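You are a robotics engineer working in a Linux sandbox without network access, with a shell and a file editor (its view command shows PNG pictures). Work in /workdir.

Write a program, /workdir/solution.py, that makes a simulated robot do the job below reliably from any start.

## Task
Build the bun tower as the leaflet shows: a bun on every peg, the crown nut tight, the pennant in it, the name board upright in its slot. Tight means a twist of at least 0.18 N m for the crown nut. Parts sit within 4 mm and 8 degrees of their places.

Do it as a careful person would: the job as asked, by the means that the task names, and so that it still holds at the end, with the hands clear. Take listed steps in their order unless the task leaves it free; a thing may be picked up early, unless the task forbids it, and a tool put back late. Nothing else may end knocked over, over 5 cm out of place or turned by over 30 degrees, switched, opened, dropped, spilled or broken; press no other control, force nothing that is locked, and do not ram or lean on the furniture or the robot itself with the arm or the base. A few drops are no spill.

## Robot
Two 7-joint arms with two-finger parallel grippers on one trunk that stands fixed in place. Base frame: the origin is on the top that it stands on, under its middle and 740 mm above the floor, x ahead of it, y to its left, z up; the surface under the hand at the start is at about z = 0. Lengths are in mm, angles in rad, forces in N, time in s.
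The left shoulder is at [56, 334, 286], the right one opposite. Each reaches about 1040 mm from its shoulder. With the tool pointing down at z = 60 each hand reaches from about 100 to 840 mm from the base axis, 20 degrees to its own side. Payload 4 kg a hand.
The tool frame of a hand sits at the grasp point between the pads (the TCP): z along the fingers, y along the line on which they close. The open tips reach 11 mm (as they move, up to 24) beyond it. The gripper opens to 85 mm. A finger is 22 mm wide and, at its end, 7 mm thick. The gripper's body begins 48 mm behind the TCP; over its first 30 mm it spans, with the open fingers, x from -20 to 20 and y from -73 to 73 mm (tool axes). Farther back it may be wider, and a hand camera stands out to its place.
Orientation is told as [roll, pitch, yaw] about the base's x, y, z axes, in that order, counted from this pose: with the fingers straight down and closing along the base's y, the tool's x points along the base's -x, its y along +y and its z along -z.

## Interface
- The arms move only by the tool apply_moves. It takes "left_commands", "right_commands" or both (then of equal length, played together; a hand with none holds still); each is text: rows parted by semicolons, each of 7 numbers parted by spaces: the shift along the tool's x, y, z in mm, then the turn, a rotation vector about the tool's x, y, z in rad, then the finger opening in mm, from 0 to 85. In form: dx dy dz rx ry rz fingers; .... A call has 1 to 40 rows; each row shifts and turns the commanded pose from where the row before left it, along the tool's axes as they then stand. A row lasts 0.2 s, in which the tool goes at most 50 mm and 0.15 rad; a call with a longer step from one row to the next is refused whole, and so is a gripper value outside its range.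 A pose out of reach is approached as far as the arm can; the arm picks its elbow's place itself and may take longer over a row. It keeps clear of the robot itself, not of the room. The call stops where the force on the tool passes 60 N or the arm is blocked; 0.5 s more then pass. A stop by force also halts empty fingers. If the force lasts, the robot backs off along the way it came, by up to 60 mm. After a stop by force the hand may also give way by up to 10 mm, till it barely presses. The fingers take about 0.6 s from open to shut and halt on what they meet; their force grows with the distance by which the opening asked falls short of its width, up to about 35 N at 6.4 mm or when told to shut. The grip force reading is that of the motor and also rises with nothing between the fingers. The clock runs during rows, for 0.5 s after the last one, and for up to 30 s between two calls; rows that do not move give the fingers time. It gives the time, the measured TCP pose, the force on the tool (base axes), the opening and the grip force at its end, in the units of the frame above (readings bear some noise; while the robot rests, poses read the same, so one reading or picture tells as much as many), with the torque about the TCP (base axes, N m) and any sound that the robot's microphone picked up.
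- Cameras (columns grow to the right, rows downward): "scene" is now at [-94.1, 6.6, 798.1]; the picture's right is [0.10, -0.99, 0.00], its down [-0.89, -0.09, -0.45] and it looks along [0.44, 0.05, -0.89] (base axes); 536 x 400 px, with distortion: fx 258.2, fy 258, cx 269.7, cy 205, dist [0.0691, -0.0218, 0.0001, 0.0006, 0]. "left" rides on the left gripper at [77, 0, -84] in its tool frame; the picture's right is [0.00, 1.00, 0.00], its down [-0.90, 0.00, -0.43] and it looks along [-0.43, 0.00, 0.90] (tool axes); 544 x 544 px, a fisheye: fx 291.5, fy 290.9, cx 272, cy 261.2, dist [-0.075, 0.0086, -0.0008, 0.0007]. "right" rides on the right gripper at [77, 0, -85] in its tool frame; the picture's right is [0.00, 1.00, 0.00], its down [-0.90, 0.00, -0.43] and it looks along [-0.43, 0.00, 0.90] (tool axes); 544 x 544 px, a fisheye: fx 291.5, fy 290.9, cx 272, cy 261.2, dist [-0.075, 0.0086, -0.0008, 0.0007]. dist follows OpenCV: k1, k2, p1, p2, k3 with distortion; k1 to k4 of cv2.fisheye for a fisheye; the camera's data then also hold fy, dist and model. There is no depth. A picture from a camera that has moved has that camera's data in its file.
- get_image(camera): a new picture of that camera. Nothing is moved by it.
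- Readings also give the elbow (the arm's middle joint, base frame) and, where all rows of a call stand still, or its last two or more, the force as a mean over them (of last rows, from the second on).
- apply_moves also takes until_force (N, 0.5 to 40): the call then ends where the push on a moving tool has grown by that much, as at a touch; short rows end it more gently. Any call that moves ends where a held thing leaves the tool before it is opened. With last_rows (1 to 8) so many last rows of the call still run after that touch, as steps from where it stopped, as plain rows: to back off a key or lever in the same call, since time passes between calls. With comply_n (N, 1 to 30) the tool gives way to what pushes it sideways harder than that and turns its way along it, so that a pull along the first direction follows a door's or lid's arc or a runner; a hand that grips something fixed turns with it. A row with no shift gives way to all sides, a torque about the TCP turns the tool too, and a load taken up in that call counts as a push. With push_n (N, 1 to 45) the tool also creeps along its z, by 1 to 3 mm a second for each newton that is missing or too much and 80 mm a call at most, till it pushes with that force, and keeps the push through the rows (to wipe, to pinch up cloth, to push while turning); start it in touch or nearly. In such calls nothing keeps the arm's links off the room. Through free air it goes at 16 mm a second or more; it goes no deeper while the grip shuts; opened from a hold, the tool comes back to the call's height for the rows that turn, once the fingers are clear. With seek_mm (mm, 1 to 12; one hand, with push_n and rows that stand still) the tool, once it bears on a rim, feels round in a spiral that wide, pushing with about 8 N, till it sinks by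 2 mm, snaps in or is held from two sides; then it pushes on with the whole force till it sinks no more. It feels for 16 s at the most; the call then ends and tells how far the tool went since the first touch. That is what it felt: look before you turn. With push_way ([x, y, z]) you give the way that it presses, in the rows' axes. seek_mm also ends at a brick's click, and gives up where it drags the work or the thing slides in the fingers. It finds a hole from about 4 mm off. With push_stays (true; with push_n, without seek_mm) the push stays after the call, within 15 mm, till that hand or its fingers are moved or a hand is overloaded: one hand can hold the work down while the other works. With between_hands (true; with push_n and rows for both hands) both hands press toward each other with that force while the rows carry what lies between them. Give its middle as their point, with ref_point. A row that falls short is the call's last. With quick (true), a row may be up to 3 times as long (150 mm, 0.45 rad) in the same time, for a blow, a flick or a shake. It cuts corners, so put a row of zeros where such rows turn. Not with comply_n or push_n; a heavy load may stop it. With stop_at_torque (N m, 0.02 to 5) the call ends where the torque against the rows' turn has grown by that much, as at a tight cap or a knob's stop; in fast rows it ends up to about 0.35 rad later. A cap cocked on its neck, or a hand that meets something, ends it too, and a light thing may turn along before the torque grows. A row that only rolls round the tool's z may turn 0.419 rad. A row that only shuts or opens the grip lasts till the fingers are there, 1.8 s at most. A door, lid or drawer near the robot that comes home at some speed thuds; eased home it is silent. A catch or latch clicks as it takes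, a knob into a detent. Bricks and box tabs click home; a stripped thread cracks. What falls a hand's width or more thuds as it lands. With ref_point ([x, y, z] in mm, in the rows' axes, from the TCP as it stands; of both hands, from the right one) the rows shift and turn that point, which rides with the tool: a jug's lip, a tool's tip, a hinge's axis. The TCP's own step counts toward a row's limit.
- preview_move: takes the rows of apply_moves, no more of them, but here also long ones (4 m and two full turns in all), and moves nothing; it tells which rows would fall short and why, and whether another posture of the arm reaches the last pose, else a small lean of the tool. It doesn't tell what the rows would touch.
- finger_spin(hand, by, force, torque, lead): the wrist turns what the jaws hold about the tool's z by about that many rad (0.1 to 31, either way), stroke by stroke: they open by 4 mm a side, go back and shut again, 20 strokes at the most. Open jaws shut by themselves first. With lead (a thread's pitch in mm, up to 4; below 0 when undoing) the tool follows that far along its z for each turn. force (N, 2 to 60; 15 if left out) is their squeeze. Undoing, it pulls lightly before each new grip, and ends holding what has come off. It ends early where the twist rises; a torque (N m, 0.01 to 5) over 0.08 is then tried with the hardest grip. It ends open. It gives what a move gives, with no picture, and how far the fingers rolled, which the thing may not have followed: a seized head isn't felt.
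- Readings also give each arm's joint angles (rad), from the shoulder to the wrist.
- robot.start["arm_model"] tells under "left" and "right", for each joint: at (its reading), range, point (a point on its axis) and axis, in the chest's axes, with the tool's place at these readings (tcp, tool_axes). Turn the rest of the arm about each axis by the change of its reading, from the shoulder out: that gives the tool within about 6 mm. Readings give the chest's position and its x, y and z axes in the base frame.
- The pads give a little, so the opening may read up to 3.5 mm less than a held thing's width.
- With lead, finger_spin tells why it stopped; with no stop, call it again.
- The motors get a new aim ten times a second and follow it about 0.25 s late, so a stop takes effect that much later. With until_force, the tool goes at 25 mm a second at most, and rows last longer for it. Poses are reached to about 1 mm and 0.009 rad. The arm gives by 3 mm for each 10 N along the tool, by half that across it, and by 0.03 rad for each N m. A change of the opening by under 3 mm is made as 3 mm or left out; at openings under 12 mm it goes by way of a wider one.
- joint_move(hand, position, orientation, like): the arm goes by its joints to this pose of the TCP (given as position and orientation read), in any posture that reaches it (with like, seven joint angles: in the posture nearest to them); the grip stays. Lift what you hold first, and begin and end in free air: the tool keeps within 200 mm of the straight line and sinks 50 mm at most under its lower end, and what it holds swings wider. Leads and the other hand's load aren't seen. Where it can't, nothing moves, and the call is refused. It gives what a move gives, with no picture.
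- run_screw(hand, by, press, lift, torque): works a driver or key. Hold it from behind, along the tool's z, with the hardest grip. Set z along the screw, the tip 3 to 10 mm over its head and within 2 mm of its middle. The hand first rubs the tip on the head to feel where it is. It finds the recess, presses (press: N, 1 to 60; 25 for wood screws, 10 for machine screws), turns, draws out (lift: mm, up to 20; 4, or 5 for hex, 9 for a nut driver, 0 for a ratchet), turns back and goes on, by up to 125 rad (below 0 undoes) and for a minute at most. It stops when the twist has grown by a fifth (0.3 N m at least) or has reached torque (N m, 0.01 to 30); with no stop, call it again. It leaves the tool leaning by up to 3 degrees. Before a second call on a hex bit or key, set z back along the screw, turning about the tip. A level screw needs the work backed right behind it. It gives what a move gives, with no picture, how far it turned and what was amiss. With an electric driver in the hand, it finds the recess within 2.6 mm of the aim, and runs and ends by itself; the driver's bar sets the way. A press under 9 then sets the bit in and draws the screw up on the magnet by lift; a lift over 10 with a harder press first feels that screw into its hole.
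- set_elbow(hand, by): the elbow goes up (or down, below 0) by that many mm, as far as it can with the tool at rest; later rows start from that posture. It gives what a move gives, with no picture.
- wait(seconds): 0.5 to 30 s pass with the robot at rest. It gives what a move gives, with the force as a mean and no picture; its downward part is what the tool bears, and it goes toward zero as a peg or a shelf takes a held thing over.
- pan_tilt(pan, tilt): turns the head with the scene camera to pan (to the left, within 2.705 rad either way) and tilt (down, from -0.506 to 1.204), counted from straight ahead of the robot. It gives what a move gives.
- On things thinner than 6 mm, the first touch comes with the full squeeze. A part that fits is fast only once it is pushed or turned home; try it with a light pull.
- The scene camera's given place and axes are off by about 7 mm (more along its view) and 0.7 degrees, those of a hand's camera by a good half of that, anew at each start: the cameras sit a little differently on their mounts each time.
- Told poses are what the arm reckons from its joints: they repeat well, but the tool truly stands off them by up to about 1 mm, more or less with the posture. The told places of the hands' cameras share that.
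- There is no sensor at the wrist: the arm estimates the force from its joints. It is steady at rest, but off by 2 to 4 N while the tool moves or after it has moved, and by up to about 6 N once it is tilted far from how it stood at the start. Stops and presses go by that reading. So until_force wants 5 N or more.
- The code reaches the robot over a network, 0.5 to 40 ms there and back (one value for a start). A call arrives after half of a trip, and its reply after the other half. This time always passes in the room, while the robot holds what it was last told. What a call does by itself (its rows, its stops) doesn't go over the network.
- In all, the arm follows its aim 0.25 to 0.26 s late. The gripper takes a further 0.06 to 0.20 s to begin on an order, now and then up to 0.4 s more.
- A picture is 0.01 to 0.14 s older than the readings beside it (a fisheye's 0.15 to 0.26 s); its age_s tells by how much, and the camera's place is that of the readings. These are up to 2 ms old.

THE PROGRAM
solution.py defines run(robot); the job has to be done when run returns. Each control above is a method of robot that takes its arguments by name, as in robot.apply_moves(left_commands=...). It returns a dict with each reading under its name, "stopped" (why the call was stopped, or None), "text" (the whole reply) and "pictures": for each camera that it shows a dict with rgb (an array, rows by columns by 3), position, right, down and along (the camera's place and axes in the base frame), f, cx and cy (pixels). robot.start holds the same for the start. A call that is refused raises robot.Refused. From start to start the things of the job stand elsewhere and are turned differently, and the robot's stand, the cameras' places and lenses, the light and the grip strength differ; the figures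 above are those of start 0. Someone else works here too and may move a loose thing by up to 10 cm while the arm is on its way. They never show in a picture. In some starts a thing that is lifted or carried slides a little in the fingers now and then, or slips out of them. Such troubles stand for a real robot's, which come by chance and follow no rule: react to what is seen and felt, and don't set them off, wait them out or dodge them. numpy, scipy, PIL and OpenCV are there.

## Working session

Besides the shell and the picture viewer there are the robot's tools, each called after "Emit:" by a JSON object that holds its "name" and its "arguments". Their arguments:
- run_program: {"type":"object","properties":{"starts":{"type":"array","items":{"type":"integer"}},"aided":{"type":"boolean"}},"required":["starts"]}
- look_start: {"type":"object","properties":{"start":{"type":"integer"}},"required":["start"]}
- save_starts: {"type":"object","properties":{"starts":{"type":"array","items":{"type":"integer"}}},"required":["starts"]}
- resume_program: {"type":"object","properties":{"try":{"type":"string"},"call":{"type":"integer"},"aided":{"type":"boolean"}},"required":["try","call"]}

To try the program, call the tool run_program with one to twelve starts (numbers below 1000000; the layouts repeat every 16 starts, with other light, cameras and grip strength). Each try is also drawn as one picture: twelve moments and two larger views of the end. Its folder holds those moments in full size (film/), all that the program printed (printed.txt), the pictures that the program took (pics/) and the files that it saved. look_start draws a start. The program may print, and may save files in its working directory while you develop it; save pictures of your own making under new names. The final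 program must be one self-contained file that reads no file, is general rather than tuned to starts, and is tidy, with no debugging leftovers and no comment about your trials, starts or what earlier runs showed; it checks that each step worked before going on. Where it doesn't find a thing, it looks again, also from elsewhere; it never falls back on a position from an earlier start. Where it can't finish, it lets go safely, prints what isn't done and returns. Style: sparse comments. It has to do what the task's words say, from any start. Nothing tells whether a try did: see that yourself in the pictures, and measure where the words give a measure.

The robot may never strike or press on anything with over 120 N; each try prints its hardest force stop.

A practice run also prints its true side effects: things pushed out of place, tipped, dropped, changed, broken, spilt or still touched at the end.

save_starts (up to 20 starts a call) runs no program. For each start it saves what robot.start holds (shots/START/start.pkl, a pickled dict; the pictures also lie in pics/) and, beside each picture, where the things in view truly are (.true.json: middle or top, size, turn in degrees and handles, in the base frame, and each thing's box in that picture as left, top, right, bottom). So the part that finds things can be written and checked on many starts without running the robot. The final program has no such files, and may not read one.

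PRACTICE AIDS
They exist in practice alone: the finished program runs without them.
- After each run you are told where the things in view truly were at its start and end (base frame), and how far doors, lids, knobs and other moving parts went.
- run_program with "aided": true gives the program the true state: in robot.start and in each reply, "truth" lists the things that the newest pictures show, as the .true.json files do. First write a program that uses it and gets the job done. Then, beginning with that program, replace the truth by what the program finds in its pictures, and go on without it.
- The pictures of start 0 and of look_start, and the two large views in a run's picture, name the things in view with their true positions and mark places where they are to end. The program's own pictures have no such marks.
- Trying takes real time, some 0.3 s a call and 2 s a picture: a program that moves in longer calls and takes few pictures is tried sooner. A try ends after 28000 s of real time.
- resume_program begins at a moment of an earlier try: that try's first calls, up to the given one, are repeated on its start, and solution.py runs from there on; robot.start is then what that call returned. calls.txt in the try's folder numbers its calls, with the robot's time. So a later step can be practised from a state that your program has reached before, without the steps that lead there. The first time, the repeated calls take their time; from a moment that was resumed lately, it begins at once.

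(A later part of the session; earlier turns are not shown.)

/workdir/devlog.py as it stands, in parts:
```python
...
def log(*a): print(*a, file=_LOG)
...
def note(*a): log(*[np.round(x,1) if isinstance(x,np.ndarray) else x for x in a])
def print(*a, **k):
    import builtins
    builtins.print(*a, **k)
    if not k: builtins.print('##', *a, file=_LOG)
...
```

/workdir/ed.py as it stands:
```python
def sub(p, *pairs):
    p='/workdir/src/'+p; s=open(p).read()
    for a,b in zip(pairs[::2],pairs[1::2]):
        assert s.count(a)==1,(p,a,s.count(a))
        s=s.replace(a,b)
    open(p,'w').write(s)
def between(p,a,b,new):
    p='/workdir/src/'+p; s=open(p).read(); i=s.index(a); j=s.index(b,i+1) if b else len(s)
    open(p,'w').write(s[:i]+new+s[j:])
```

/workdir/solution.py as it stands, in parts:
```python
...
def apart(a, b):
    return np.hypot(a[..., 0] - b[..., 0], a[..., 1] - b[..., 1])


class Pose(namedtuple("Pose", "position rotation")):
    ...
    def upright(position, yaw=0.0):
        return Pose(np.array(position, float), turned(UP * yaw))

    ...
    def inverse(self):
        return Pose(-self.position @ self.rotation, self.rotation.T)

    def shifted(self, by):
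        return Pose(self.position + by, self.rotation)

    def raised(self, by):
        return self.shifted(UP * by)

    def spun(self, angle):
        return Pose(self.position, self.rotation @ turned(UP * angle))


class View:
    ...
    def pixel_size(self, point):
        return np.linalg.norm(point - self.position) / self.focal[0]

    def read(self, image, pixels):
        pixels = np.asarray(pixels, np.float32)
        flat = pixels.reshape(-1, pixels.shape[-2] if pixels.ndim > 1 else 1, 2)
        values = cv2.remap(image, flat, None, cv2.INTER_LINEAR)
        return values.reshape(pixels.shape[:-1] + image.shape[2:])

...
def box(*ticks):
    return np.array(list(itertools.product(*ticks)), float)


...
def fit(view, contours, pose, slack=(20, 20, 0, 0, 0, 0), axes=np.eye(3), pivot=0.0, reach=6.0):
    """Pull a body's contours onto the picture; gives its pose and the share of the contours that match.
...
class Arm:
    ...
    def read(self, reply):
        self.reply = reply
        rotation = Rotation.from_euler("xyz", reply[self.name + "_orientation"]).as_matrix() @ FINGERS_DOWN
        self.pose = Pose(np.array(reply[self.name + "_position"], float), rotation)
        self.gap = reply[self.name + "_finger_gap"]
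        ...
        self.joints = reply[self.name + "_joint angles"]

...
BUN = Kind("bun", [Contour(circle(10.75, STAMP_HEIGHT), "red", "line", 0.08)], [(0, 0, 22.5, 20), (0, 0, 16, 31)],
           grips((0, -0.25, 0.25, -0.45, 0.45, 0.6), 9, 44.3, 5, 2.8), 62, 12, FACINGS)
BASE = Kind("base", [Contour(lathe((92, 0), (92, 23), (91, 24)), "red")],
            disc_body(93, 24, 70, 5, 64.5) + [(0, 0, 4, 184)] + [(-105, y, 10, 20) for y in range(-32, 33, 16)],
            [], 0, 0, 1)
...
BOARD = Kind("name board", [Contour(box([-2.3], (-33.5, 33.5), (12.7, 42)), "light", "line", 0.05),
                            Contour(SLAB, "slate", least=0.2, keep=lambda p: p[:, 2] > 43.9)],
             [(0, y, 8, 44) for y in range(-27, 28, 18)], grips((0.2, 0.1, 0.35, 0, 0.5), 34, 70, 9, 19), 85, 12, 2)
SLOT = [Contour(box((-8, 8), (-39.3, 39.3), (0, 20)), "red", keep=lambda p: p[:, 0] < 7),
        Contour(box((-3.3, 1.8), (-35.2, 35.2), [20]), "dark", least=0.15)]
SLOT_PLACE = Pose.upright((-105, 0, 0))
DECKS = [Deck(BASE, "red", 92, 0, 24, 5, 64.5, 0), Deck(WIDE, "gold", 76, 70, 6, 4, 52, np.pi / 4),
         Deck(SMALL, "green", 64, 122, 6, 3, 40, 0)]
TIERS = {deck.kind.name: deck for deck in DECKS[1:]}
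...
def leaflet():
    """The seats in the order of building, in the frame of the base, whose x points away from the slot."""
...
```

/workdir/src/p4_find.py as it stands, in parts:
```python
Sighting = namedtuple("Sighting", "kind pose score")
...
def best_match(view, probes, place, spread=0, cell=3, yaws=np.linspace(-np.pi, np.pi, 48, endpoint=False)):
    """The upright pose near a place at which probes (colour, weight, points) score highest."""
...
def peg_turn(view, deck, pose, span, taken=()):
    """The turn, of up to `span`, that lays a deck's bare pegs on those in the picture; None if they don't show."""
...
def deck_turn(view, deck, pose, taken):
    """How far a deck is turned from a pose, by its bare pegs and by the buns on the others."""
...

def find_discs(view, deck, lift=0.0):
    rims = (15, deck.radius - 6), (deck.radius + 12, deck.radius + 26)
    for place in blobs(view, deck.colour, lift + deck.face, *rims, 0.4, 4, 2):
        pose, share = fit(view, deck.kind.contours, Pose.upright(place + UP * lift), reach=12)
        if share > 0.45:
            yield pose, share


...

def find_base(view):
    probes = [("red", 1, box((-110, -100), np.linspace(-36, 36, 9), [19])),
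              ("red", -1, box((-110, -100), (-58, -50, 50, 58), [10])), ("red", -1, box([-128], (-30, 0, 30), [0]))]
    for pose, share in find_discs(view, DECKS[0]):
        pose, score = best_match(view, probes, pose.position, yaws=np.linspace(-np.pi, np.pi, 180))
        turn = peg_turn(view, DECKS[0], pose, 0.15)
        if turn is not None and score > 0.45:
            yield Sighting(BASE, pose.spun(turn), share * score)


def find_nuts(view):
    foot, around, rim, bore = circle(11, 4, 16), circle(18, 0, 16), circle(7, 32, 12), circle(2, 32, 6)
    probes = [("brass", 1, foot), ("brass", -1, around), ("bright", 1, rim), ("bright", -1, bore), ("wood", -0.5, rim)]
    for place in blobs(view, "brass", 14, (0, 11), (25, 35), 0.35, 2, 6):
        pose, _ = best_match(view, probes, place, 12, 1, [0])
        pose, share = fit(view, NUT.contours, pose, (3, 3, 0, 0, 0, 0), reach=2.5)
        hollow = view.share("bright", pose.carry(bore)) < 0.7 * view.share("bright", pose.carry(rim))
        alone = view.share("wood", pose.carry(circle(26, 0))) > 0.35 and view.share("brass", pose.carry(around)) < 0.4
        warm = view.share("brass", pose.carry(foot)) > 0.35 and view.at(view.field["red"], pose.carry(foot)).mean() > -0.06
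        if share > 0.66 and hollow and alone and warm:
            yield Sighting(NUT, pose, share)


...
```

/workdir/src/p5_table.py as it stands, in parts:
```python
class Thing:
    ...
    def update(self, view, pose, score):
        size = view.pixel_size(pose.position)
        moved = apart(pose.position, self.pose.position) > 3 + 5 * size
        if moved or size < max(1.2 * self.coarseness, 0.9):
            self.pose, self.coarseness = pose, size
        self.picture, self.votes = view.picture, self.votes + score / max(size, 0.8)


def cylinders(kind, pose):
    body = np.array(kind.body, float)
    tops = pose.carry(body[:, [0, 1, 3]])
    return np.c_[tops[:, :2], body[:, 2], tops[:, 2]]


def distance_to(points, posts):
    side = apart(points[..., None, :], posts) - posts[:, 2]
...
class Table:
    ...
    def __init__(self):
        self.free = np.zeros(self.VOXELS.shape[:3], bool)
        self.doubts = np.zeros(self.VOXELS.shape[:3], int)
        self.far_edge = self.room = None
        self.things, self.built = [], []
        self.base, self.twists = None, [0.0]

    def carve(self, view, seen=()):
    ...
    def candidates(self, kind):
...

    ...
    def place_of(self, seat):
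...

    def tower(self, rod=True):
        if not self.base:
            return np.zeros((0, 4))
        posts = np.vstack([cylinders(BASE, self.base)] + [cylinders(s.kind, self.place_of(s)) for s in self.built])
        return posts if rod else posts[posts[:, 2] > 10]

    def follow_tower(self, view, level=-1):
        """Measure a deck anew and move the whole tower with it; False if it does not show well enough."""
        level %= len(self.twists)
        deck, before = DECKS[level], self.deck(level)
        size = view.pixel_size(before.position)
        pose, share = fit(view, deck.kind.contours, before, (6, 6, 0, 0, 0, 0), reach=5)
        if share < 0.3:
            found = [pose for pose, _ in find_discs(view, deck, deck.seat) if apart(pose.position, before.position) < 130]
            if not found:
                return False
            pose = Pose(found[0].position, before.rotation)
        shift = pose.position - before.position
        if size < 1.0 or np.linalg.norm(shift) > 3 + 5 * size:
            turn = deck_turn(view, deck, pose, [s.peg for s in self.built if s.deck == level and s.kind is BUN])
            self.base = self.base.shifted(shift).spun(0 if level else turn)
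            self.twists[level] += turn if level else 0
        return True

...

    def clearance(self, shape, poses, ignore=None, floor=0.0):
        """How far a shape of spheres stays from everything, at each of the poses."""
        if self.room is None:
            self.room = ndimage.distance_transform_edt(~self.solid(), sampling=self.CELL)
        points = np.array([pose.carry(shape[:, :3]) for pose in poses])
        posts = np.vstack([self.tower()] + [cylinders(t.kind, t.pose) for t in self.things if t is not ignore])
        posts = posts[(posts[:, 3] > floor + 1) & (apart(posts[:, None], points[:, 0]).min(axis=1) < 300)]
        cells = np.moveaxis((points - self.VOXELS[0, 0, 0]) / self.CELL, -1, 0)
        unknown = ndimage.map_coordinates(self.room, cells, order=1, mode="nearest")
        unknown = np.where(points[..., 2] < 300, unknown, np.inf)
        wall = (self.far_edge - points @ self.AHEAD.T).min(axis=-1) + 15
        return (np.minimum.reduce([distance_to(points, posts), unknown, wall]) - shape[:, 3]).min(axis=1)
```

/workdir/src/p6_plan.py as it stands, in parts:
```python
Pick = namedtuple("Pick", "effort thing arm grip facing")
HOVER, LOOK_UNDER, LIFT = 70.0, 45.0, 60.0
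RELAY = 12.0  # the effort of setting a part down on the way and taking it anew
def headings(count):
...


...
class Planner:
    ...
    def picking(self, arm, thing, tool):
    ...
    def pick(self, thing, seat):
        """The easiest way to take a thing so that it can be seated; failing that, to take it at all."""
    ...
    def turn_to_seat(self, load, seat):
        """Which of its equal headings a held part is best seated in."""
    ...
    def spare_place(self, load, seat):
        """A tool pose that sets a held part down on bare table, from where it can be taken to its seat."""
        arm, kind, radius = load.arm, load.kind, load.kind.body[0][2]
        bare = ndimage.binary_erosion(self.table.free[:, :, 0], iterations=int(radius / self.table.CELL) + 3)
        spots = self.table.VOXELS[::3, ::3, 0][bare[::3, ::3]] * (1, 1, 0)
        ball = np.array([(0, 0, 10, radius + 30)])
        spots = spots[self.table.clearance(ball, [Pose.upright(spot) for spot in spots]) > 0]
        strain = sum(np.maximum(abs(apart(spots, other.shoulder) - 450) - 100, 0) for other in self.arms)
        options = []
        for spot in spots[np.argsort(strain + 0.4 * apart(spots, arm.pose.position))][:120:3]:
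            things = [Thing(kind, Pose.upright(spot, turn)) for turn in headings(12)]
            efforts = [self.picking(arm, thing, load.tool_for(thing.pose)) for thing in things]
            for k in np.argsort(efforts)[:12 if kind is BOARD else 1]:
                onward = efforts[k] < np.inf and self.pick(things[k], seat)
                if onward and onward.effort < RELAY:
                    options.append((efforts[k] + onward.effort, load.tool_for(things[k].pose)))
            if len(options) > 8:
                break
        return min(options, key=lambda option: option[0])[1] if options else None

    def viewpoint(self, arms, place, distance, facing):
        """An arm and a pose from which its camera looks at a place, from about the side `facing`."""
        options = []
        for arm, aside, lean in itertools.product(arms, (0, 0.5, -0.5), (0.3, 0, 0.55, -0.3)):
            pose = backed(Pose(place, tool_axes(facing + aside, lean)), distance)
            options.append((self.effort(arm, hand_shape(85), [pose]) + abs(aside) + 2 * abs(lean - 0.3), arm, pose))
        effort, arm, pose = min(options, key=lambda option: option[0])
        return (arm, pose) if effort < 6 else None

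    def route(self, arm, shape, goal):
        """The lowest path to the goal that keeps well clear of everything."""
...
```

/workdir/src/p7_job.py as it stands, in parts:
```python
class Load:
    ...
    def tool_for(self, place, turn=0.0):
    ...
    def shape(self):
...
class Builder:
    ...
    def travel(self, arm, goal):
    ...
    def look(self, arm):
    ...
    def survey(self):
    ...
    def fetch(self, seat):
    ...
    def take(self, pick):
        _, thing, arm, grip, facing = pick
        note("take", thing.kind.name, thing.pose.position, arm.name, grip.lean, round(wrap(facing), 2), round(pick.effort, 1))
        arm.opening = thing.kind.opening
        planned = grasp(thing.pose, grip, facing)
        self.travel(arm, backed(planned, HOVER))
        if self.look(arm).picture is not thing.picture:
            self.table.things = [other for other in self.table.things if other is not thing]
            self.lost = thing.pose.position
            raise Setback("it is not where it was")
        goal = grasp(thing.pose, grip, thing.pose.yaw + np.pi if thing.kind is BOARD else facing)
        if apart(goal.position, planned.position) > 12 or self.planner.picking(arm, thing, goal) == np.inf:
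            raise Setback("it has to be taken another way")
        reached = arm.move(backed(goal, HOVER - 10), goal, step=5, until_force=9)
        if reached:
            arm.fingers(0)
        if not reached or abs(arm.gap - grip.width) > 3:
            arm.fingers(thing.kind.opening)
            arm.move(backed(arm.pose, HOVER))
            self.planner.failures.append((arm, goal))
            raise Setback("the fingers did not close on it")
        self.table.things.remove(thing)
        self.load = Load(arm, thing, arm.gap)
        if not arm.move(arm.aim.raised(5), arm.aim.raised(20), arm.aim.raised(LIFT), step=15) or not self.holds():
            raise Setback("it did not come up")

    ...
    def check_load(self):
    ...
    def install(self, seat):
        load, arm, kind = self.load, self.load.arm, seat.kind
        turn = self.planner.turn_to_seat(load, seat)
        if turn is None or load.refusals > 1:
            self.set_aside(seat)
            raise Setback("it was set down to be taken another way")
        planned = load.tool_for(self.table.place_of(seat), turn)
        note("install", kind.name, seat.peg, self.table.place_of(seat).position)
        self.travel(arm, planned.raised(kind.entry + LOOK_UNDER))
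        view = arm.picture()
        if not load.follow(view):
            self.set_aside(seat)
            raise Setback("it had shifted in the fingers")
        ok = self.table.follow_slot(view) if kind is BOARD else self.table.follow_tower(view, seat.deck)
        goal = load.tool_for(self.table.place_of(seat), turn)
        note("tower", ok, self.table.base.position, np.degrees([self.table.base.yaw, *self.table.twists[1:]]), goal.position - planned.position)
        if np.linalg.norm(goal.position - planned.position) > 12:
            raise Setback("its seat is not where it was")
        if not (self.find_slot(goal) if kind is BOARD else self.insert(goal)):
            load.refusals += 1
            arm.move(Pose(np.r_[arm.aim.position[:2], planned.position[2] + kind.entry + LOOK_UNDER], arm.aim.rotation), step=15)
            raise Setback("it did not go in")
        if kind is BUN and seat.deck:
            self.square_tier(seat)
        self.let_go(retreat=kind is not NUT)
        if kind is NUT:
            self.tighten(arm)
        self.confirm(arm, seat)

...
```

```bash
cd /workdir && python3 - <<'E'
from ed import *
sub('p6_plan.py','70.0, 45.0, 60.0','70.0, 55.0, 60.0')
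between('p6_plan.py','''        options = []
        for spot in spots''','''    def viewpoint''','''        options = []
        for spot in spots[np.argsort(strain + 0.4 * apart(spots, arm.pose.position))][:150:3]:
            things = [Thing(kind, Pose.upright(spot, turn)) for turn in headings(12)]
            efforts = [self.picking(arm, thing, load.tool_for(thing.pose)) for thing in things]
            for k in np.argsort(efforts)[:12 if kind is BOARD else 1]:
                if efforts[k] < np.inf:
                    onward = self.pick(things[k], seat)
                    options.append((efforts[k] + (onward.effort if onward else 3 * RELAY), load.tool_for(things[k].pose)))
            if sum(effort < RELAY for effort, _ in options) > 8:
                break
        return min(options, key=lambda option: option[0])[1] if options else None

''')
# tower tracking
between('p4_find.py','def find_base(view):','def find_nuts','''def face_slot(view, place):
    """The base at a place, turned so that its slot lies where the picture has it, and how well that matches."""
    probes = [("red", 1, box((-110, -100), np.linspace(-36, 36, 9), [19])),
              ("red", -1, box((-110, -100), (-58, -50, 50, 58), [10])), ("red", -1, box([-128], (-30, 0, 30), [0]))]
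    return best_match(view, probes, place, yaws=np.linspace(-np.pi, np.pi, 180))


def find_base(view):
    for pose, share in find_discs(view, DECKS[0]):
        pose, score = face_slot(view, pose.position)
        turn = peg_turn(view, DECKS[0], pose, 0.15)
        if turn is not None and score > 0.45:
            yield Sighting(BASE, pose.spun(turn), share * score)


''')
sub('p4_find.py','''def find_discs(view, deck, lift=0.0):''','''def find_discs(view, deck, lift=0.0, least=0.4):''',
'''*rims, 0.4, 4, 2):''','''*rims, least, 4, 2):''','''        if share > 0.45:
            yield pose, share''','''        if share > least + 0.05:
            yield pose, share''')
between('p5_table.py','    def follow_tower','    def clearance','''    def follow_tower(self, view, level=-1, trust=0.7):
        """Measure a deck anew and move the whole tower with it; False if it does not show well enough."""
        level %= len(self.twists)
        deck, before = DECKS[level], self.deck(level)
        size = view.pixel_size(before.position)
        pose, share = fit(view, deck.kind.contours, before, (6, 6, 0, 0, 0, 0), reach=5)
        if share < 0.3:
            discs = [pose for pose, _ in find_discs(view, deck, deck.seat, 0.3)]
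            if not discs or apart(discs[0].position, before.position) > 130:
                return False
            pose = Pose(discs[0].position, before.rotation)
        shift = pose.position - before.position
        if np.linalg.norm(shift) > 3 + 5 * size:
            self.base, self.heading_known = self.base.shifted(shift), False
        elif size < 1.15:
            turn = deck_turn(view, deck, pose, [s.peg for s in self.built if s.deck == level and s.kind is BUN])
            turn *= trust if abs(turn) < 0.06 else 1
            self.base = self.base.shifted(shift * (trust + 0.2)).spun(0 if level else turn)
            self.twists[level] += turn if level else 0
        if not self.heading_known:
            faced, score = face_slot(view, self.base.position)
            if score > 0.55:
                self.base, self.heading_known = faced, True
        return True

    def follow_slot(self, view):
        pose, share = fit(view, SLOT, self.base @ SLOT_PLACE, (5, 5, 0, 0, 0, 0.08), reach=6)
        if share > 0.5:
            self.base = pose @ SLOT_PLACE.inverse()
        return share > 0.5 or self.follow_tower(view)

''')
sub('p5_table.py','''        self.base, self.twists = None, [0.0]
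''','''        self.base, self.heading_known, self.twists = None, True, [0.0]
''','''        self.picture, self.votes = view.picture, self.votes + score / max(size, 0.8)
''','''        self.picture, self.votes = view.picture, self.votes + score / max(size, 0.8)

    def shows_in(self, view):
        if self.picture is not view.picture:
            turn = 0.1 * (self.kind.turns < 3)
            pose, share = fit(view, self.kind.contours, self.pose, (4, 4, 0, 0, 0, turn), reach=4)
            if share > 0.62:
                self.update(view, pose, share)
        return self.picture is view.picture
''','''    def tower(self, rod=True):''','''    def add(self, seat):
        self.built.append(seat)
        if seat.kind.name in TIERS:
            self.twists.append(0.0)

    def tower(self, rod=True):''')
sub('p7_job.py','''        if self.look(arm).picture is not thing.picture:''','''        if not thing.shows_in(self.look(arm)):''',
'''self.table.follow_tower(view, seat.deck)''','''self.table.follow_tower(view, seat.deck, 0.35)''')
E
cat > sab.py <<'E'


# dev only: let parts fall on purpose, to practise the recovery
class _Sab:
    def __init__(self, robot): self._r = robot; self.fuse = None; self.truth = {}
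    def __getattr__(self, n): return getattr(self._r, n)
    def get_image(self, **k):
        r = self._r.get_image(**k)
        self.n = getattr(self, 'n', 0) + 1
        if r.get('truth') is not None:
            import json
            open('truth.jsonl', 'a').write(json.dumps({'t': r['t'], 'pos': list(map(float, r['pictures'][k['camera']]['position'])), 'truth': r['truth']}, default=float) + '\n')
        return r
    def apply_moves(self, **k):
        key = next(n for n in k if n.endswith('_commands')); rows = [r.split() for r in k[key].split(';')]
        moving = any(abs(float(x)) > 1e-4 for r in rows for x in r[:6])
        if self.fuse is None or float(rows[0][6]) > 0 or not moving or 'push_n' in k: return self._r.apply_moves(**k)
        if self.fuse >= len(rows):
            self.fuse -= len(rows); return self._r.apply_moves(**k)
        n, self.fuse = self.fuse, None
        rows = (rows + [['0'] * 7] * 3)[:n + 3]
        rows = [r[:6] + ['85' if i >= n else '0'] for i, r in enumerate(rows)] + [['0'] * 7] * 4
        r = dict(self._r.apply_moves(**{key: ';'.join(' '.join(x) for x in rows[:40])}))
        r['stopped'] = 'the held thing left the tool'; r['text'] += '\nDROPPED'
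        return r
E
cat > exp1.py <<'E'
def run(robot):
    robot = _Sab(robot)
    rng = np.random.default_rng(int(abs(sum(robot.start['pictures']['scene']['position'])) * 1000))
    b = Builder(robot); b.survey()
    seats = list(leaflet())
    for seat in [seats[15], seats[16], seats[14], seats[14]] + [seats[i] for i in (0, 2, 3, 6, 8, 11, 12)] + [seats[10]]:
        for _ in range(4):
            try:
                if not b.table.candidates(seat.kind): break
                if not b.load: b.fetch(seat)
                load, arm = b.load, b.load.arm
                turn = b.planner.turn_to_seat(load, seat)
                goal = load.tool_for(b.table.place_of(seat), turn).raised(seat.kind.entry + LOOK_UNDER) if turn is not None else b.planner.spare_place(load, seat).raised(30)
                n = len(arm.rows(b.planner.route(arm, load.shape(), goal), 45))
                robot.fuse = int(rng.uniform(0, 1.0 if seat.kind is BUN else 0.7) * n)
                note('drop', seat.kind.name, robot.fuse, n)
                b.travel(arm, goal)
            except Setback as s:
                note('##', s)
                if b.load:
                    b.check_load()
                    if not b.load: break
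E
cat src/p*.py devlog.py sab.py exp1.py > solution.py; python3 -m pyflakes solution.py; python3 -c "
import json;print(json.load(open('shots/0/pics/000_scene.true.json'))['things'][3])"
```

```text
{'name': 'model bun', 'centre': [341.0, 328.0, 16.0], 'size': [46.0, 44.0, 31.0], 'yaw': -162.0, 'tilt': 0, 'foot_top_z': [0.0, 31.0], 'box': [184, 180, 198, 193]}
python3.13: No module named pyflakes
```

Emit:
{"name": "run_program", "arguments": {"starts": [19,21,24,27,29,30], "aided": true}}

```text
start 19: the program crashed; ended at 18 s after 5 calls; force stops 0; side effects: none; picture: runs/021_start19/film.png
truly, at the start (base frame, mm): bun tower base middle [195.0, -65.0, 92.0], turned -84.0 degrees; wide tower tier middle [271.0, -305.0, 26.0], turned -87.0 degrees; small tower tier middle [471.0, -399.0, 26.0], turned -85.0 degrees; model bun middle [61.0, 172.0, 16.0], turned -4.0 degrees; model bun middle [425.0, -105.0, 16.0], turned 31.0 degrees; model bun middle [231.0, 138.0, 16.0], turned 74.0 degrees; model bun middle [326.0, 343.0, 16.0], turned -172.0 degrees; model bun middle [400.0, 8.0, 16.0], turned -33.0 degrees; model bun middle [354.0, 118.0, 16.0], turned -15.0 degrees; model bun middle [458.0, 338.0, 16.0], turned -64.0 degrees; model bun middle [216.0, 339.0, 16.0], turned -26.0 degrees; model bun middle [489.0, 152.0, 16.0], turned 67.0 degrees; model bun middle [208.0, 227.0, 16.0], turned 179.0 degrees; model bun middle [465.0, 263.0, 16.0], turned 54.0 degrees; model bun middle [380.0, 261.0, 16.0], turned -58.0 degrees; pennant middle [437.0, -305.0, 43.0], turned -3.0 degrees
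truly, at the end (base frame, mm): bun tower base middle [195.0, -65.0, 92.0], turned -84.0 degrees; wide tower tier middle [271.0, -305.0, 26.0], turned -87.0 degrees; small tower tier middle [471.0, -399.0, 26.0], turned -85.0 degrees; model bun middle [61.0, 172.0, 16.0], turned -4.0 degrees; model bun middle [425.0, -105.0, 16.0], turned 31.0 degrees; model bun middle [231.0, 138.0, 16.0], turned 74.0 degrees; model bun middle [326.0, 343.0, 16.0], turned -172.0 degrees; model bun middle [400.0, 8.0, 16.0], turned -33.0 degrees; model bun middle [354.0, 118.0, 16.0], turned -15.0 degrees; model bun middle [458.0, 338.0, 16.0], turned -64.0 degrees; model bun middle [216.0, 339.0, 16.0], turned -26.0 degrees; model bun middle [489.0, 152.0, 16.0], turned 67.0 degrees; model bun middle [208.0, 227.0, 16.0], turned 179.0 degrees; model bun middle [465.0, 263.0, 16.0], turned 54.0 degrees; model bun middle [380.0, 261.0, 16.0], turned -58.0 degrees; pennant middle [437.0, -305.0, 43.0], turned -3.0 degrees
Traceback (most recent call last):
  File "solution.py", line 1399, in run
    b = Builder(robot); b.survey()
                        ~~~~~~~~^^
  File "solution.py", line 1096, in survey
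    view = self.is_open(pose) and self.visit(arm, pose)
                                  ~~~~~~~~~~^^^^^^^^^^^
  File "solution.py", line 1074, in visit
    return self.look(arm)
           ~~~~~~~~~^^^^^
  File "solution.py", line 1362, in _lk
    v = _look(self, arm)
  File "solution.py", line 1065, in look
    return self.study(arm, arm.picture())
                           ~~~~~~~~~~~^^
  File "solution.py", line 387, in picture
    return View(self.robot.get_image(camera=self.name)["pictures"][self.name], self.mount)
                ~~~~~~~~~~~~~~~~~~~~^^^^^^^^^^^^^^^^^^
  File "solution.py", line 1379, in get_image
    self.n = getattr(self, 'n', 0) + 1
             ~~~~~~~~~~~~~~~~~~~~~~^~~
TypeError: unsupported operand type(s) for +: 'function' and 'int'

start 21: the program crashed; ended at 17 s after 5 calls; force stops 0; side effects: none; picture: runs/021_start21/film.png
truly, at the start (base frame, mm): bun tower base middle [335.0, -268.0, 92.0], turned -85.0 degrees; wide tower tier middle [108.0, -504.0, 26.0], turned -83.0 degrees; small tower tier middle [410.0, -611.0, 26.0], turned 176.0 degrees; model bun middle [123.0, -251.0, 16.0], turned -18.0 degrees; model bun middle [108.0, 84.0, 16.0], turned 81.0 degrees; model bun middle [328.0, -31.0, 16.0], turned -1.0 degrees; model bun middle [31.0, -121.0, 16.0], turned 126.0 degrees; model bun middle [251.0, -422.0, 16.0], turned 101.0 degrees; model bun middle [338.0, 79.0, 16.0], turned -57.0 degrees; model bun middle [509.0, 27.0, 16.0], turned -61.0 degrees; model bun middle [431.0, 113.0, 16.0], turned -58.0 degrees; model bun middle [301.0, -124.0, 16.0], turned 139.0 degrees; model bun middle [181.0, -86.0, 16.0], turned 37.0 degrees; model bun middle [435.0, 21.0, 16.0], turned 29.0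 degrees; model bun middle [439.0, -62.0, 16.0], turned 174.0 degrees; pennant middle [354.0, -508.0, 43.0], turned -26.0 degrees
truly, at the end (base frame, mm): bun tower base middle [335.0, -268.0, 92.0], turned -85.0 degrees; wide tower tier middle [108.0, -504.0, 26.0], turned -83.0 degrees; small tower tier middle [410.0, -611.0, 26.0], turned 176.0 degrees; model bun middle [123.0, -251.0, 16.0], turned -18.0 degrees; model bun middle [108.0, 84.0, 16.0], turned 81.0 degrees; model bun middle [328.0, -31.0, 16.0], turned -1.0 degrees; model bun middle [31.0, -121.0, 16.0], turned 126.0 degrees; model bun middle [251.0, -422.0, 16.0], turned 101.0 degrees; model bun middle [338.0, 79.0, 16.0], turned -57.0 degrees; model bun middle [509.0, 27.0, 16.0], turned -61.0 degrees; model bun middle [431.0, 113.0, 16.0], turned -58.0 degrees; model bun middle [301.0, -124.0, 16.0], turned 139.0 degrees; model bun middle [181.0, -86.0, 16.0], turned 37.0 degrees; model bun middle [435.0, 21.0, 16.0], turned 29.0 degrees; model bun middle [439.0, -62.0, 16.0], turned 174.0 degrees; pennant middle [354.0, -508.0, 43.0], turned -26.0 degrees
Traceback (most recent call last):
  File "solution.py", line 1399, in run
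    b = Builder(robot); b.survey()
                        ~~~~~~~~^^
  File "solution.py", line 1096, in survey
    view = self.is_open(pose) and self.visit(arm, pose)
                                  ~~~~~~~~~~^^^^^^^^^^^
  File "solution.py", line 1074, in visit
    return self.look(arm)
           ~~~~~~~~~^^^^^
  File "solution.py", line 1362, in _lk
    v = _look(self, arm)
  File "solution.py", line 1065, in look
    return self.study(arm, arm.picture())
                           ~~~~~~~~~~~^^
  File "solution.py", line 387, in picture
    return View(self.robot.get_image(camera=self.name)["pictures"][self.name], self.mount)
                ~~~~~~~~~~~~~~~~~~~~^^^^^^^^^^^^^^^^^^
  File "solution.py", line 1379, in get_image
    self.n = getattr(self, 'n', 0) + 1
             ~~~~~~~~~~~~~~~~~~~~~~^~~
TypeError: unsupported operand type(s) for +: 'function' and 'int'

start 24: the program crashed; ended at 20 s after 6 calls; force stops 0; side effects: none; picture: runs/021_start24/film.png
truly, at the start (base frame, mm): bun tower base middle [353.0, -28.0, 92.0], turned -92.0 degrees; wide tower tier middle [258.0, -252.0, 26.0], turned -156.0 degrees; small tower tier middle [482.0, -415.0, 26.0], turned 6.0 degrees; model bun middle [125.0, -52.0, 16.0], turned -6.0 degrees; model bun middle [112.0, 55.0, 16.0], turned 112.0 degrees; model bun middle [278.0, 275.0, 16.0], turned -48.0 degrees; model bun middle [131.0, 186.0, 16.0], turned -168.0 degrees; model bun middle [535.0, 176.0, 16.0], turned 170.0 degrees; model bun middle [315.0, 122.0, 16.0], turned -177.0 degrees; model bun middle [591.0, 332.0, 16.0], turned -34.0 degrees; model bun middle [467.0, 107.0, 16.0], turned 100.0 degrees; model bun middle [200.0, 100.0, 16.0], turned 80.0 degrees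; model bun middle [364.0, 194.0, 16.0], turned -125.0 degrees; model bun middle [193.0, 274.0, 16.0], turned -40.0 degrees; model bun middle [318.0, 366.0, 16.0], turned -24.0 degrees; pennant middle [434.0, -283.0, 43.0], turned -20.0 degrees
truly, at the end (base frame, mm): bun tower base middle [353.0, -28.0, 92.0], turned -92.0 degrees; wide tower tier middle [258.0, -252.0, 26.0], turned -156.0 degrees; small tower tier middle [482.0, -415.0, 26.0], turned 6.0 degrees; model bun middle [125.0, -52.0, 16.0], turned -6.0 degrees; model bun middle [112.0, 55.0, 16.0], turned 112.0 degrees; model bun middle [278.0, 275.0, 16.0], turned -48.0 degrees; model bun middle [131.0, 186.0, 16.0], turned -168.0 degrees; model bun middle [535.0, 176.0, 16.0], turned 170.0 degrees; model bun middle [315.0, 122.0, 16.0], turned -177.0 degrees; model bun middle [591.0, 332.0, 16.0], turned -34.0 degrees; model bun middle [467.0, 107.0, 16.0], turned 100.0 degrees; model bun middle [200.0, 100.0, 16.0], turned 80.0 degrees; model bun middle [364.0, 194.0, 16.0], turned -125.0 degrees; model bun middle [193.0, 274.0, 16.0], turned -40.0 degrees; model bun middle [318.0, 366.0, 16.0], turned -24.0 degrees; pennant middle [434.0, -283.0, 43.0], turned -20.0 degrees
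Traceback (most recent call last):
  File "solution.py", line 1399, in run
    b = Builder(robot); b.survey()
                        ~~~~~~~~^^
  File "solution.py", line 1096, in survey
    view = self.is_open(pose) and self.visit(arm, pose)
                                  ~~~~~~~~~~^^^^^^^^^^^
  File "solution.py", line 1074, in visit
    return self.look(arm)
           ~~~~~~~~~^^^^^
  File "solution.py", line 1362, in _lk
    v = _look(self, arm)
  File "solution.py", line 1065, in look
    return self.study(arm, arm.picture())
                           ~~~~~~~~~~~^^
  File "solution.py", line 387, in picture
    return View(self.robot.get_image(camera=self.name)["pictures"][self.name], self.mount)
                ~~~~~~~~~~~~~~~~~~~~^^^^^^^^^^^^^^^^^^
  File "solution.py", line 1379, in get_image
    self.n = getattr(self, 'n', 0) + 1
             ~~~~~~~~~~~~~~~~~~~~~~^~~
TypeError: unsupported operand type(s) for +: 'function' and 'int'

start 27: the program crashed; ended at 20 s after 6 calls; force stops 0; side effects: none; picture: runs/021_start27/film.png
truly, at the start (base frame, mm): bun tower base middle [365.0, -80.0, 92.0], turned -96.0 degrees; wide tower tier middle [304.0, -276.0, 26.0], turned -91.0 degrees; small tower tier middle [336.0, -474.0, 26.0], turned -14.0 degrees; model bun middle [468.0, 224.0, 16.0], turned 100.0 degrees; model bun middle [400.0, 314.0, 16.0], turned -49.0 degrees; model bun middle [557.0, 400.0, 16.0], turned -89.0 degrees; model bun middle [210.0, 345.0, 16.0], turned -178.0 degrees; model bun middle [379.0, 88.0, 16.0], turned -30.0 degrees; model bun middle [282.0, 224.0, 16.0], turned -109.0 degrees; model bun middle [316.0, 298.0, 16.0], turned -143.0 degrees; model bun middle [539.0, 229.0, 16.0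], turned -5.0 degrees; model bun middle [218.0, 147.0, 16.0], turned -95.0 degrees; model bun middle [243.0, 74.0, 16.0], turned -114.0 degrees; model bun middle [167.0, -4.0, 16.0], turned 129.0 degrees; model bun middle [336.0, 430.0, 16.0], turned -2.0 degrees; pennant middle [447.0, -329.0, 43.0], turned 0.0 degrees
truly, at the end (base frame, mm): bun tower base middle [365.0, -80.0, 92.0], turned -96.0 degrees; wide tower tier middle [304.0, -276.0, 26.0], turned -91.0 degrees; small tower tier middle [336.0, -474.0, 26.0], turned -14.0 degrees; model bun middle [468.0, 224.0, 16.0], turned 100.0 degrees; model bun middle [400.0, 314.0, 16.0], turned -49.0 degrees; model bun middle [557.0, 400.0, 16.0], turned -89.0 degrees; model bun middle [210.0, 345.0, 16.0], turned -178.0 degrees; model bun middle [379.0, 88.0, 16.0], turned -30.0 degrees; model bun middle [282.0, 224.0, 16.0], turned -109.0 degrees; model bun middle [316.0, 298.0, 16.0], turned -143.0 degrees; model bun middle [539.0, 229.0, 16.0], turned -5.0 degrees; model bun middle [218.0, 147.0, 16.0], turned -95.0 degrees; model bun middle [243.0, 74.0, 16.0], turned -114.0 degrees; model bun middle [167.0, -4.0, 16.0], turned 129.0 degrees; model bun middle [336.0, 430.0, 16.0], turned -2.0 degrees; pennant middle [447.0, -329.0, 43.0], turned 0.0 degrees
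Traceback (most recent call last):
  File "solution.py", line 1399, in run
    b = Builder(robot); b.survey()
                        ~~~~~~~~^^
  File "solution.py", line 1096, in survey
    view = self.is_open(pose) and self.visit(arm, pose)
                                  ~~~~~~~~~~^^^^^^^^^^^
  File "solution.py", line 1074, in visit
    return self.look(arm)
           ~~~~~~~~~^^^^^
  File "solution.py", line 1362, in _lk
    v = _look(self, arm)
  File "solution.py", line 1065, in look
    return self.study(arm, arm.picture())
                           ~~~~~~~~~~~^^
  File "solution.py", line 387, in picture
    return View(self.robot.get_image(camera=self.name)["pictures"][self.name], self.mount)
                ~~~~~~~~~~~~~~~~~~~~^^^^^^^^^^^^^^^^^^
  File "solution.py", line 1379, in get_image
    self.n = getattr(self, 'n', 0) + 1
             ~~~~~~~~~~~~~~~~~~~~~~^~~
TypeError: unsupported operand type(s) for +: 'function' and 'int'

start 29: the program crashed; ended at 20 s after 6 calls; force stops 0; side effects: none; picture: runs/021_start29/film.png
truly, at the start (base frame, mm): bun tower base middle [382.0, -78.0, 92.0], turned -84.0 degrees; wide tower tier middle [253.0, -343.0, 26.0], turned 92.0 degrees; small tower tier middle [482.0, -526.0, 26.0], turned -106.0 degrees; model bun middle [152.0, -129.0, 16.0], turned 36.0 degrees; model bun middle [200.0, 145.0, 16.0], turned 156.0 degrees; model bun middle [304.0, 62.0, 16.0], turned -90.0 degrees; model bun middle [405.0, 321.0, 16.0], turned 96.0 degrees; model bun middle [482.0, 82.0, 16.0], turned -177.0 degrees; model bun middle [197.0, 223.0, 16.0], turned -139.0 degrees; model bun middle [200.0, 306.0, 16.0], turned -21.0 degrees; model bun middle [462.0, 194.0, 16.0], turned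 -44.0 degrees; model bun middle [380.0, 96.0, 16.0], turned 135.0 degrees; model bun middle [637.0, 199.0, 16.0], turned 85.0 degrees; model bun middle [226.0, 56.0, 16.0], turned -62.0 degrees; model bun middle [292.0, 146.0, 16.0], turned 109.0 degrees; pennant middle [485.0, -376.0, 43.0], turned 34.0 degrees
truly, at the end (base frame, mm): bun tower base middle [382.0, -78.0, 92.0], turned -84.0 degrees; wide tower tier middle [253.0, -343.0, 26.0], turned 92.0 degrees; small tower tier middle [482.0, -526.0, 26.0], turned -106.0 degrees; model bun middle [152.0, -129.0, 16.0], turned 36.0 degrees; model bun middle [200.0, 145.0, 16.0], turned 156.0 degrees; model bun middle [304.0, 62.0, 16.0], turned -90.0 degrees; model bun middle [405.0, 321.0, 16.0], turned 96.0 degrees; model bun middle [482.0, 82.0, 16.0], turned -177.0 degrees; model bun middle [197.0, 223.0, 16.0], turned -139.0 degrees; model bun middle [200.0, 306.0, 16.0], turned -21.0 degrees; model bun middle [462.0, 194.0, 16.0], turned -44.0 degrees; model bun middle [380.0, 96.0, 16.0], turned 135.0 degrees; model bun middle [637.0, 199.0, 16.0], turned 85.0 degrees; model bun middle [226.0, 56.0, 16.0], turned -62.0 degrees; model bun middle [292.0, 146.0, 16.0], turned 109.0 degrees; pennant middle [485.0, -376.0, 43.0], turned 34.0 degrees
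Traceback (most recent call last):
  File "solution.py", line 1399, in run
    b = Builder(robot); b.survey()
                        ~~~~~~~~^^
  File "solution.py", line 1096, in survey
    view = self.is_open(pose) and self.visit(arm, pose)
                                  ~~~~~~~~~~^^^^^^^^^^^
  File "solution.py", line 1074, in visit
    return self.look(arm)
           ~~~~~~~~~^^^^^
  File "solution.py", line 1362, in _lk
    v = _look(self, arm)
  File "solution.py", line 1065, in look
    return self.study(arm, arm.picture())
                           ~~~~~~~~~~~^^
  File "solution.py", line 387, in picture
    return View(self.robot.get_image(camera=self.name)["pictures"][self.name], self.mount)
                ~~~~~~~~~~~~~~~~~~~~^^^^^^^^^^^^^^^^^^
  File "solution.py", line 1379, in get_image
    self.n = getattr(self, 'n', 0) + 1
             ~~~~~~~~~~~~~~~~~~~~~~^~~
TypeError: unsupported operand type(s) for +: 'function' and 'int'

start 30: the program crashed; ended at 21 s after 6 calls; force stops 0; side effects: none; picture: runs/021_start30/film.png
truly, at the start (base frame, mm): bun tower base middle [409.0, -69.0, 92.0], turned -93.0 degrees; wide tower tier middle [315.0, -270.0, 26.0], turned -87.0 degrees; small tower tier middle [463.0, -420.0, 26.0], turned 93.0 degrees; model bun middle [282.0, 80.0, 16.0], turned -120.0 degrees; model bun middle [37.0, 153.0, 16.0], turned -67.0 degrees; model bun middle [188.0, -138.0, 16.0], turned -51.0 degrees; model bun middle [363.0, 285.0, 16.0], turned -11.0 degrees; model bun middle [156.0, 166.0, 16.0], turned -57.0 degrees; model bun middle [453.0, 164.0, 16.0], turned -65.0 degrees; model bun middle [234.0, 214.0, 16.0], turned -178.0 degrees; model bun middle [209.0, 343.0, 16.0],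 turned 139.0 degrees; model bun middle [351.0, 178.0, 16.0], turned 146.0 degrees; model bun middle [610.0, 261.0, 16.0], turned 141.0 degrees; model bun middle [527.0, 282.0, 16.0], turned -126.0 degrees; model bun middle [513.0, 367.0, 16.0], turned 43.0 degrees; pennant middle [464.0, -314.0, 43.0], turned -6.0 degrees
truly, at the end (base frame, mm): bun tower base middle [409.0, -69.0, 92.0], turned -93.0 degrees; wide tower tier middle [315.0, -270.0, 26.0], turned -87.0 degrees; small tower tier middle [463.0, -420.0, 26.0], turned 93.0 degrees; model bun middle [282.0, 80.0, 16.0], turned -120.0 degrees; model bun middle [37.0, 153.0, 16.0], turned -67.0 degrees; model bun middle [188.0, -138.0, 16.0], turned -51.0 degrees; model bun middle [363.0, 285.0, 16.0], turned -11.0 degrees; model bun middle [156.0, 166.0, 16.0], turned -57.0 degrees; model bun middle [453.0, 164.0, 16.0], turned -65.0 degrees; model bun middle [234.0, 214.0, 16.0], turned -178.0 degrees; model bun middle [209.0, 343.0, 16.0], turned 139.0 degrees; model bun middle [351.0, 178.0, 16.0], turned 146.0 degrees; model bun middle [610.0, 261.0, 16.0], turned 141.0 degrees; model bun middle [527.0, 282.0, 16.0], turned -126.0 degrees; model bun middle [513.0, 367.0, 16.0], turned 43.0 degrees; pennant middle [464.0, -314.0, 43.0], turned -6.0 degrees
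Traceback (most recent call last):
  File "solution.py", line 1399, in run
    b = Builder(robot); b.survey()
                        ~~~~~~~~^^
  File "solution.py", line 1096, in survey
    view = self.is_open(pose) and self.visit(arm, pose)
                                  ~~~~~~~~~~^^^^^^^^^^^
  File "solution.py", line 1074, in visit
    return self.look(arm)
           ~~~~~~~~~^^^^^
  File "solution.py", line 1362, in _lk
    v = _look(self, arm)
  File "solution.py", line 1065, in look
    return self.study(arm, arm.picture())
                           ~~~~~~~~~~~^^
  File "solution.py", line 387, in picture
    return View(self.robot.get_image(camera=self.name)["pictures"][self.name], self.mount)
                ~~~~~~~~~~~~~~~~~~~~^^^^^^^^^^^^^^^^^^
  File "solution.py", line 1379, in get_image
    self.n = getattr(self, 'n', 0) + 1
             ~~~~~~~~~~~~~~~~~~~~~~^~~
TypeError: unsupported operand type(s) for +: 'function' and 'int'
```

```bash
cd /workdir && sed -i '/self.n = getattr/d' sab.py && cat > guard.py <<'E'


_run2 = run
def run(robot):
    import traceback, builtins
    try: _run2(robot)
    except Exception as e:
        log(traceback.format_exc()); builtins.print('CRASH', repr(e)[:150], [f.lineno for f in traceback.extract_tb(e.__traceback__)][-3:])
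E
cat > lint.py <<'E'
import symtable,builtins,sys,ast,re
src=open(sys.argv[1]).read(); top=symtable.symtable(src,'s','exec')
G={s.get_name() for s in top.get_symbols() if s.is_assigned() or s.is_imported() or s.is_namespace()}|set(dir(builtins))
used=set()
def walk(t):
    for s in t.get_symbols():
        if s.is_referenced() and (s.is_global() or t is top):
            used.add(s.get_name())
            if s.get_name() not in G: print('undefined',s.get_name(),'in',t.get_name())
        if t.get_type()=='function' and s.is_local() and not s.is_referenced() and not s.get_name().startswith(('_','.')) and s.get_name()!='self' and not any(s.get_name() in [x.get_name() for x in c.get_symbols()] for c in t.get_children()): print('unused',s.get_name(),'in',t.get_name())
    for c in t.get_children(): walk(c)
walk(top)
print('unused globals',sorted(G-used-set(dir(builtins))-{'run'}))
tree=ast.parse(src); attrs={n.attr for n in ast.walk(tree) if isinstance(n,ast.Attribute)}
for c in [n for n in tree.body if isinstance(n,ast.ClassDef)]:
    defs={f.name for f in c.body if isinstance(f,ast.FunctionDef)}|{t.id for a in c.body if isinstance(a,ast.Assign) for t in a.targets if isinstance(t,ast.Name)}
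    sa=[n for n in ast.walk(c) if isinstance(n,ast.Attribute) and isinstance(n.value,ast.Name) and n.value.id=='self']
    st={n.attr for n in sa if isinstance(n.ctx,ast.Store)}
    for n in sa:
        if n.attr not in defs|st and c.name!='Pose': print('no attr',c.name,n.attr)
    for d in defs-attrs:
        if not d.startswith('__'): print('unused method',c.name,d)
print('long lines',[i+1 for i,l in enumerate(src.split('\n')) if len(l)>125 and 'note(' not in l][:12], 'lines',src.count('\n'))
E
cat > mk.sh <<'E'
#!/bin/sh
# ./mk.sh [extra dev files]
cd /workdir; cat src/p*.py > /tmp/s.py; echo "def note(*a): return a" >> /tmp/s.py; python3 lint.py /tmp/s.py; cat src/p*.py devlog.py "$@" guard.py > solution.py; python3 lint.py solution.py | grep undefined
E
./mk.sh sab.py exp1.py; rm -rf runs/021*
```

```text
unused shift in along
unused shape in grips
unused taken in peg_turn
unused ignore in clearance
unused target in pick
unused load in turn_to_seat
unused spot in spare_place
unused globals []
unused method View hit
long lines [1209] lines 1338
```

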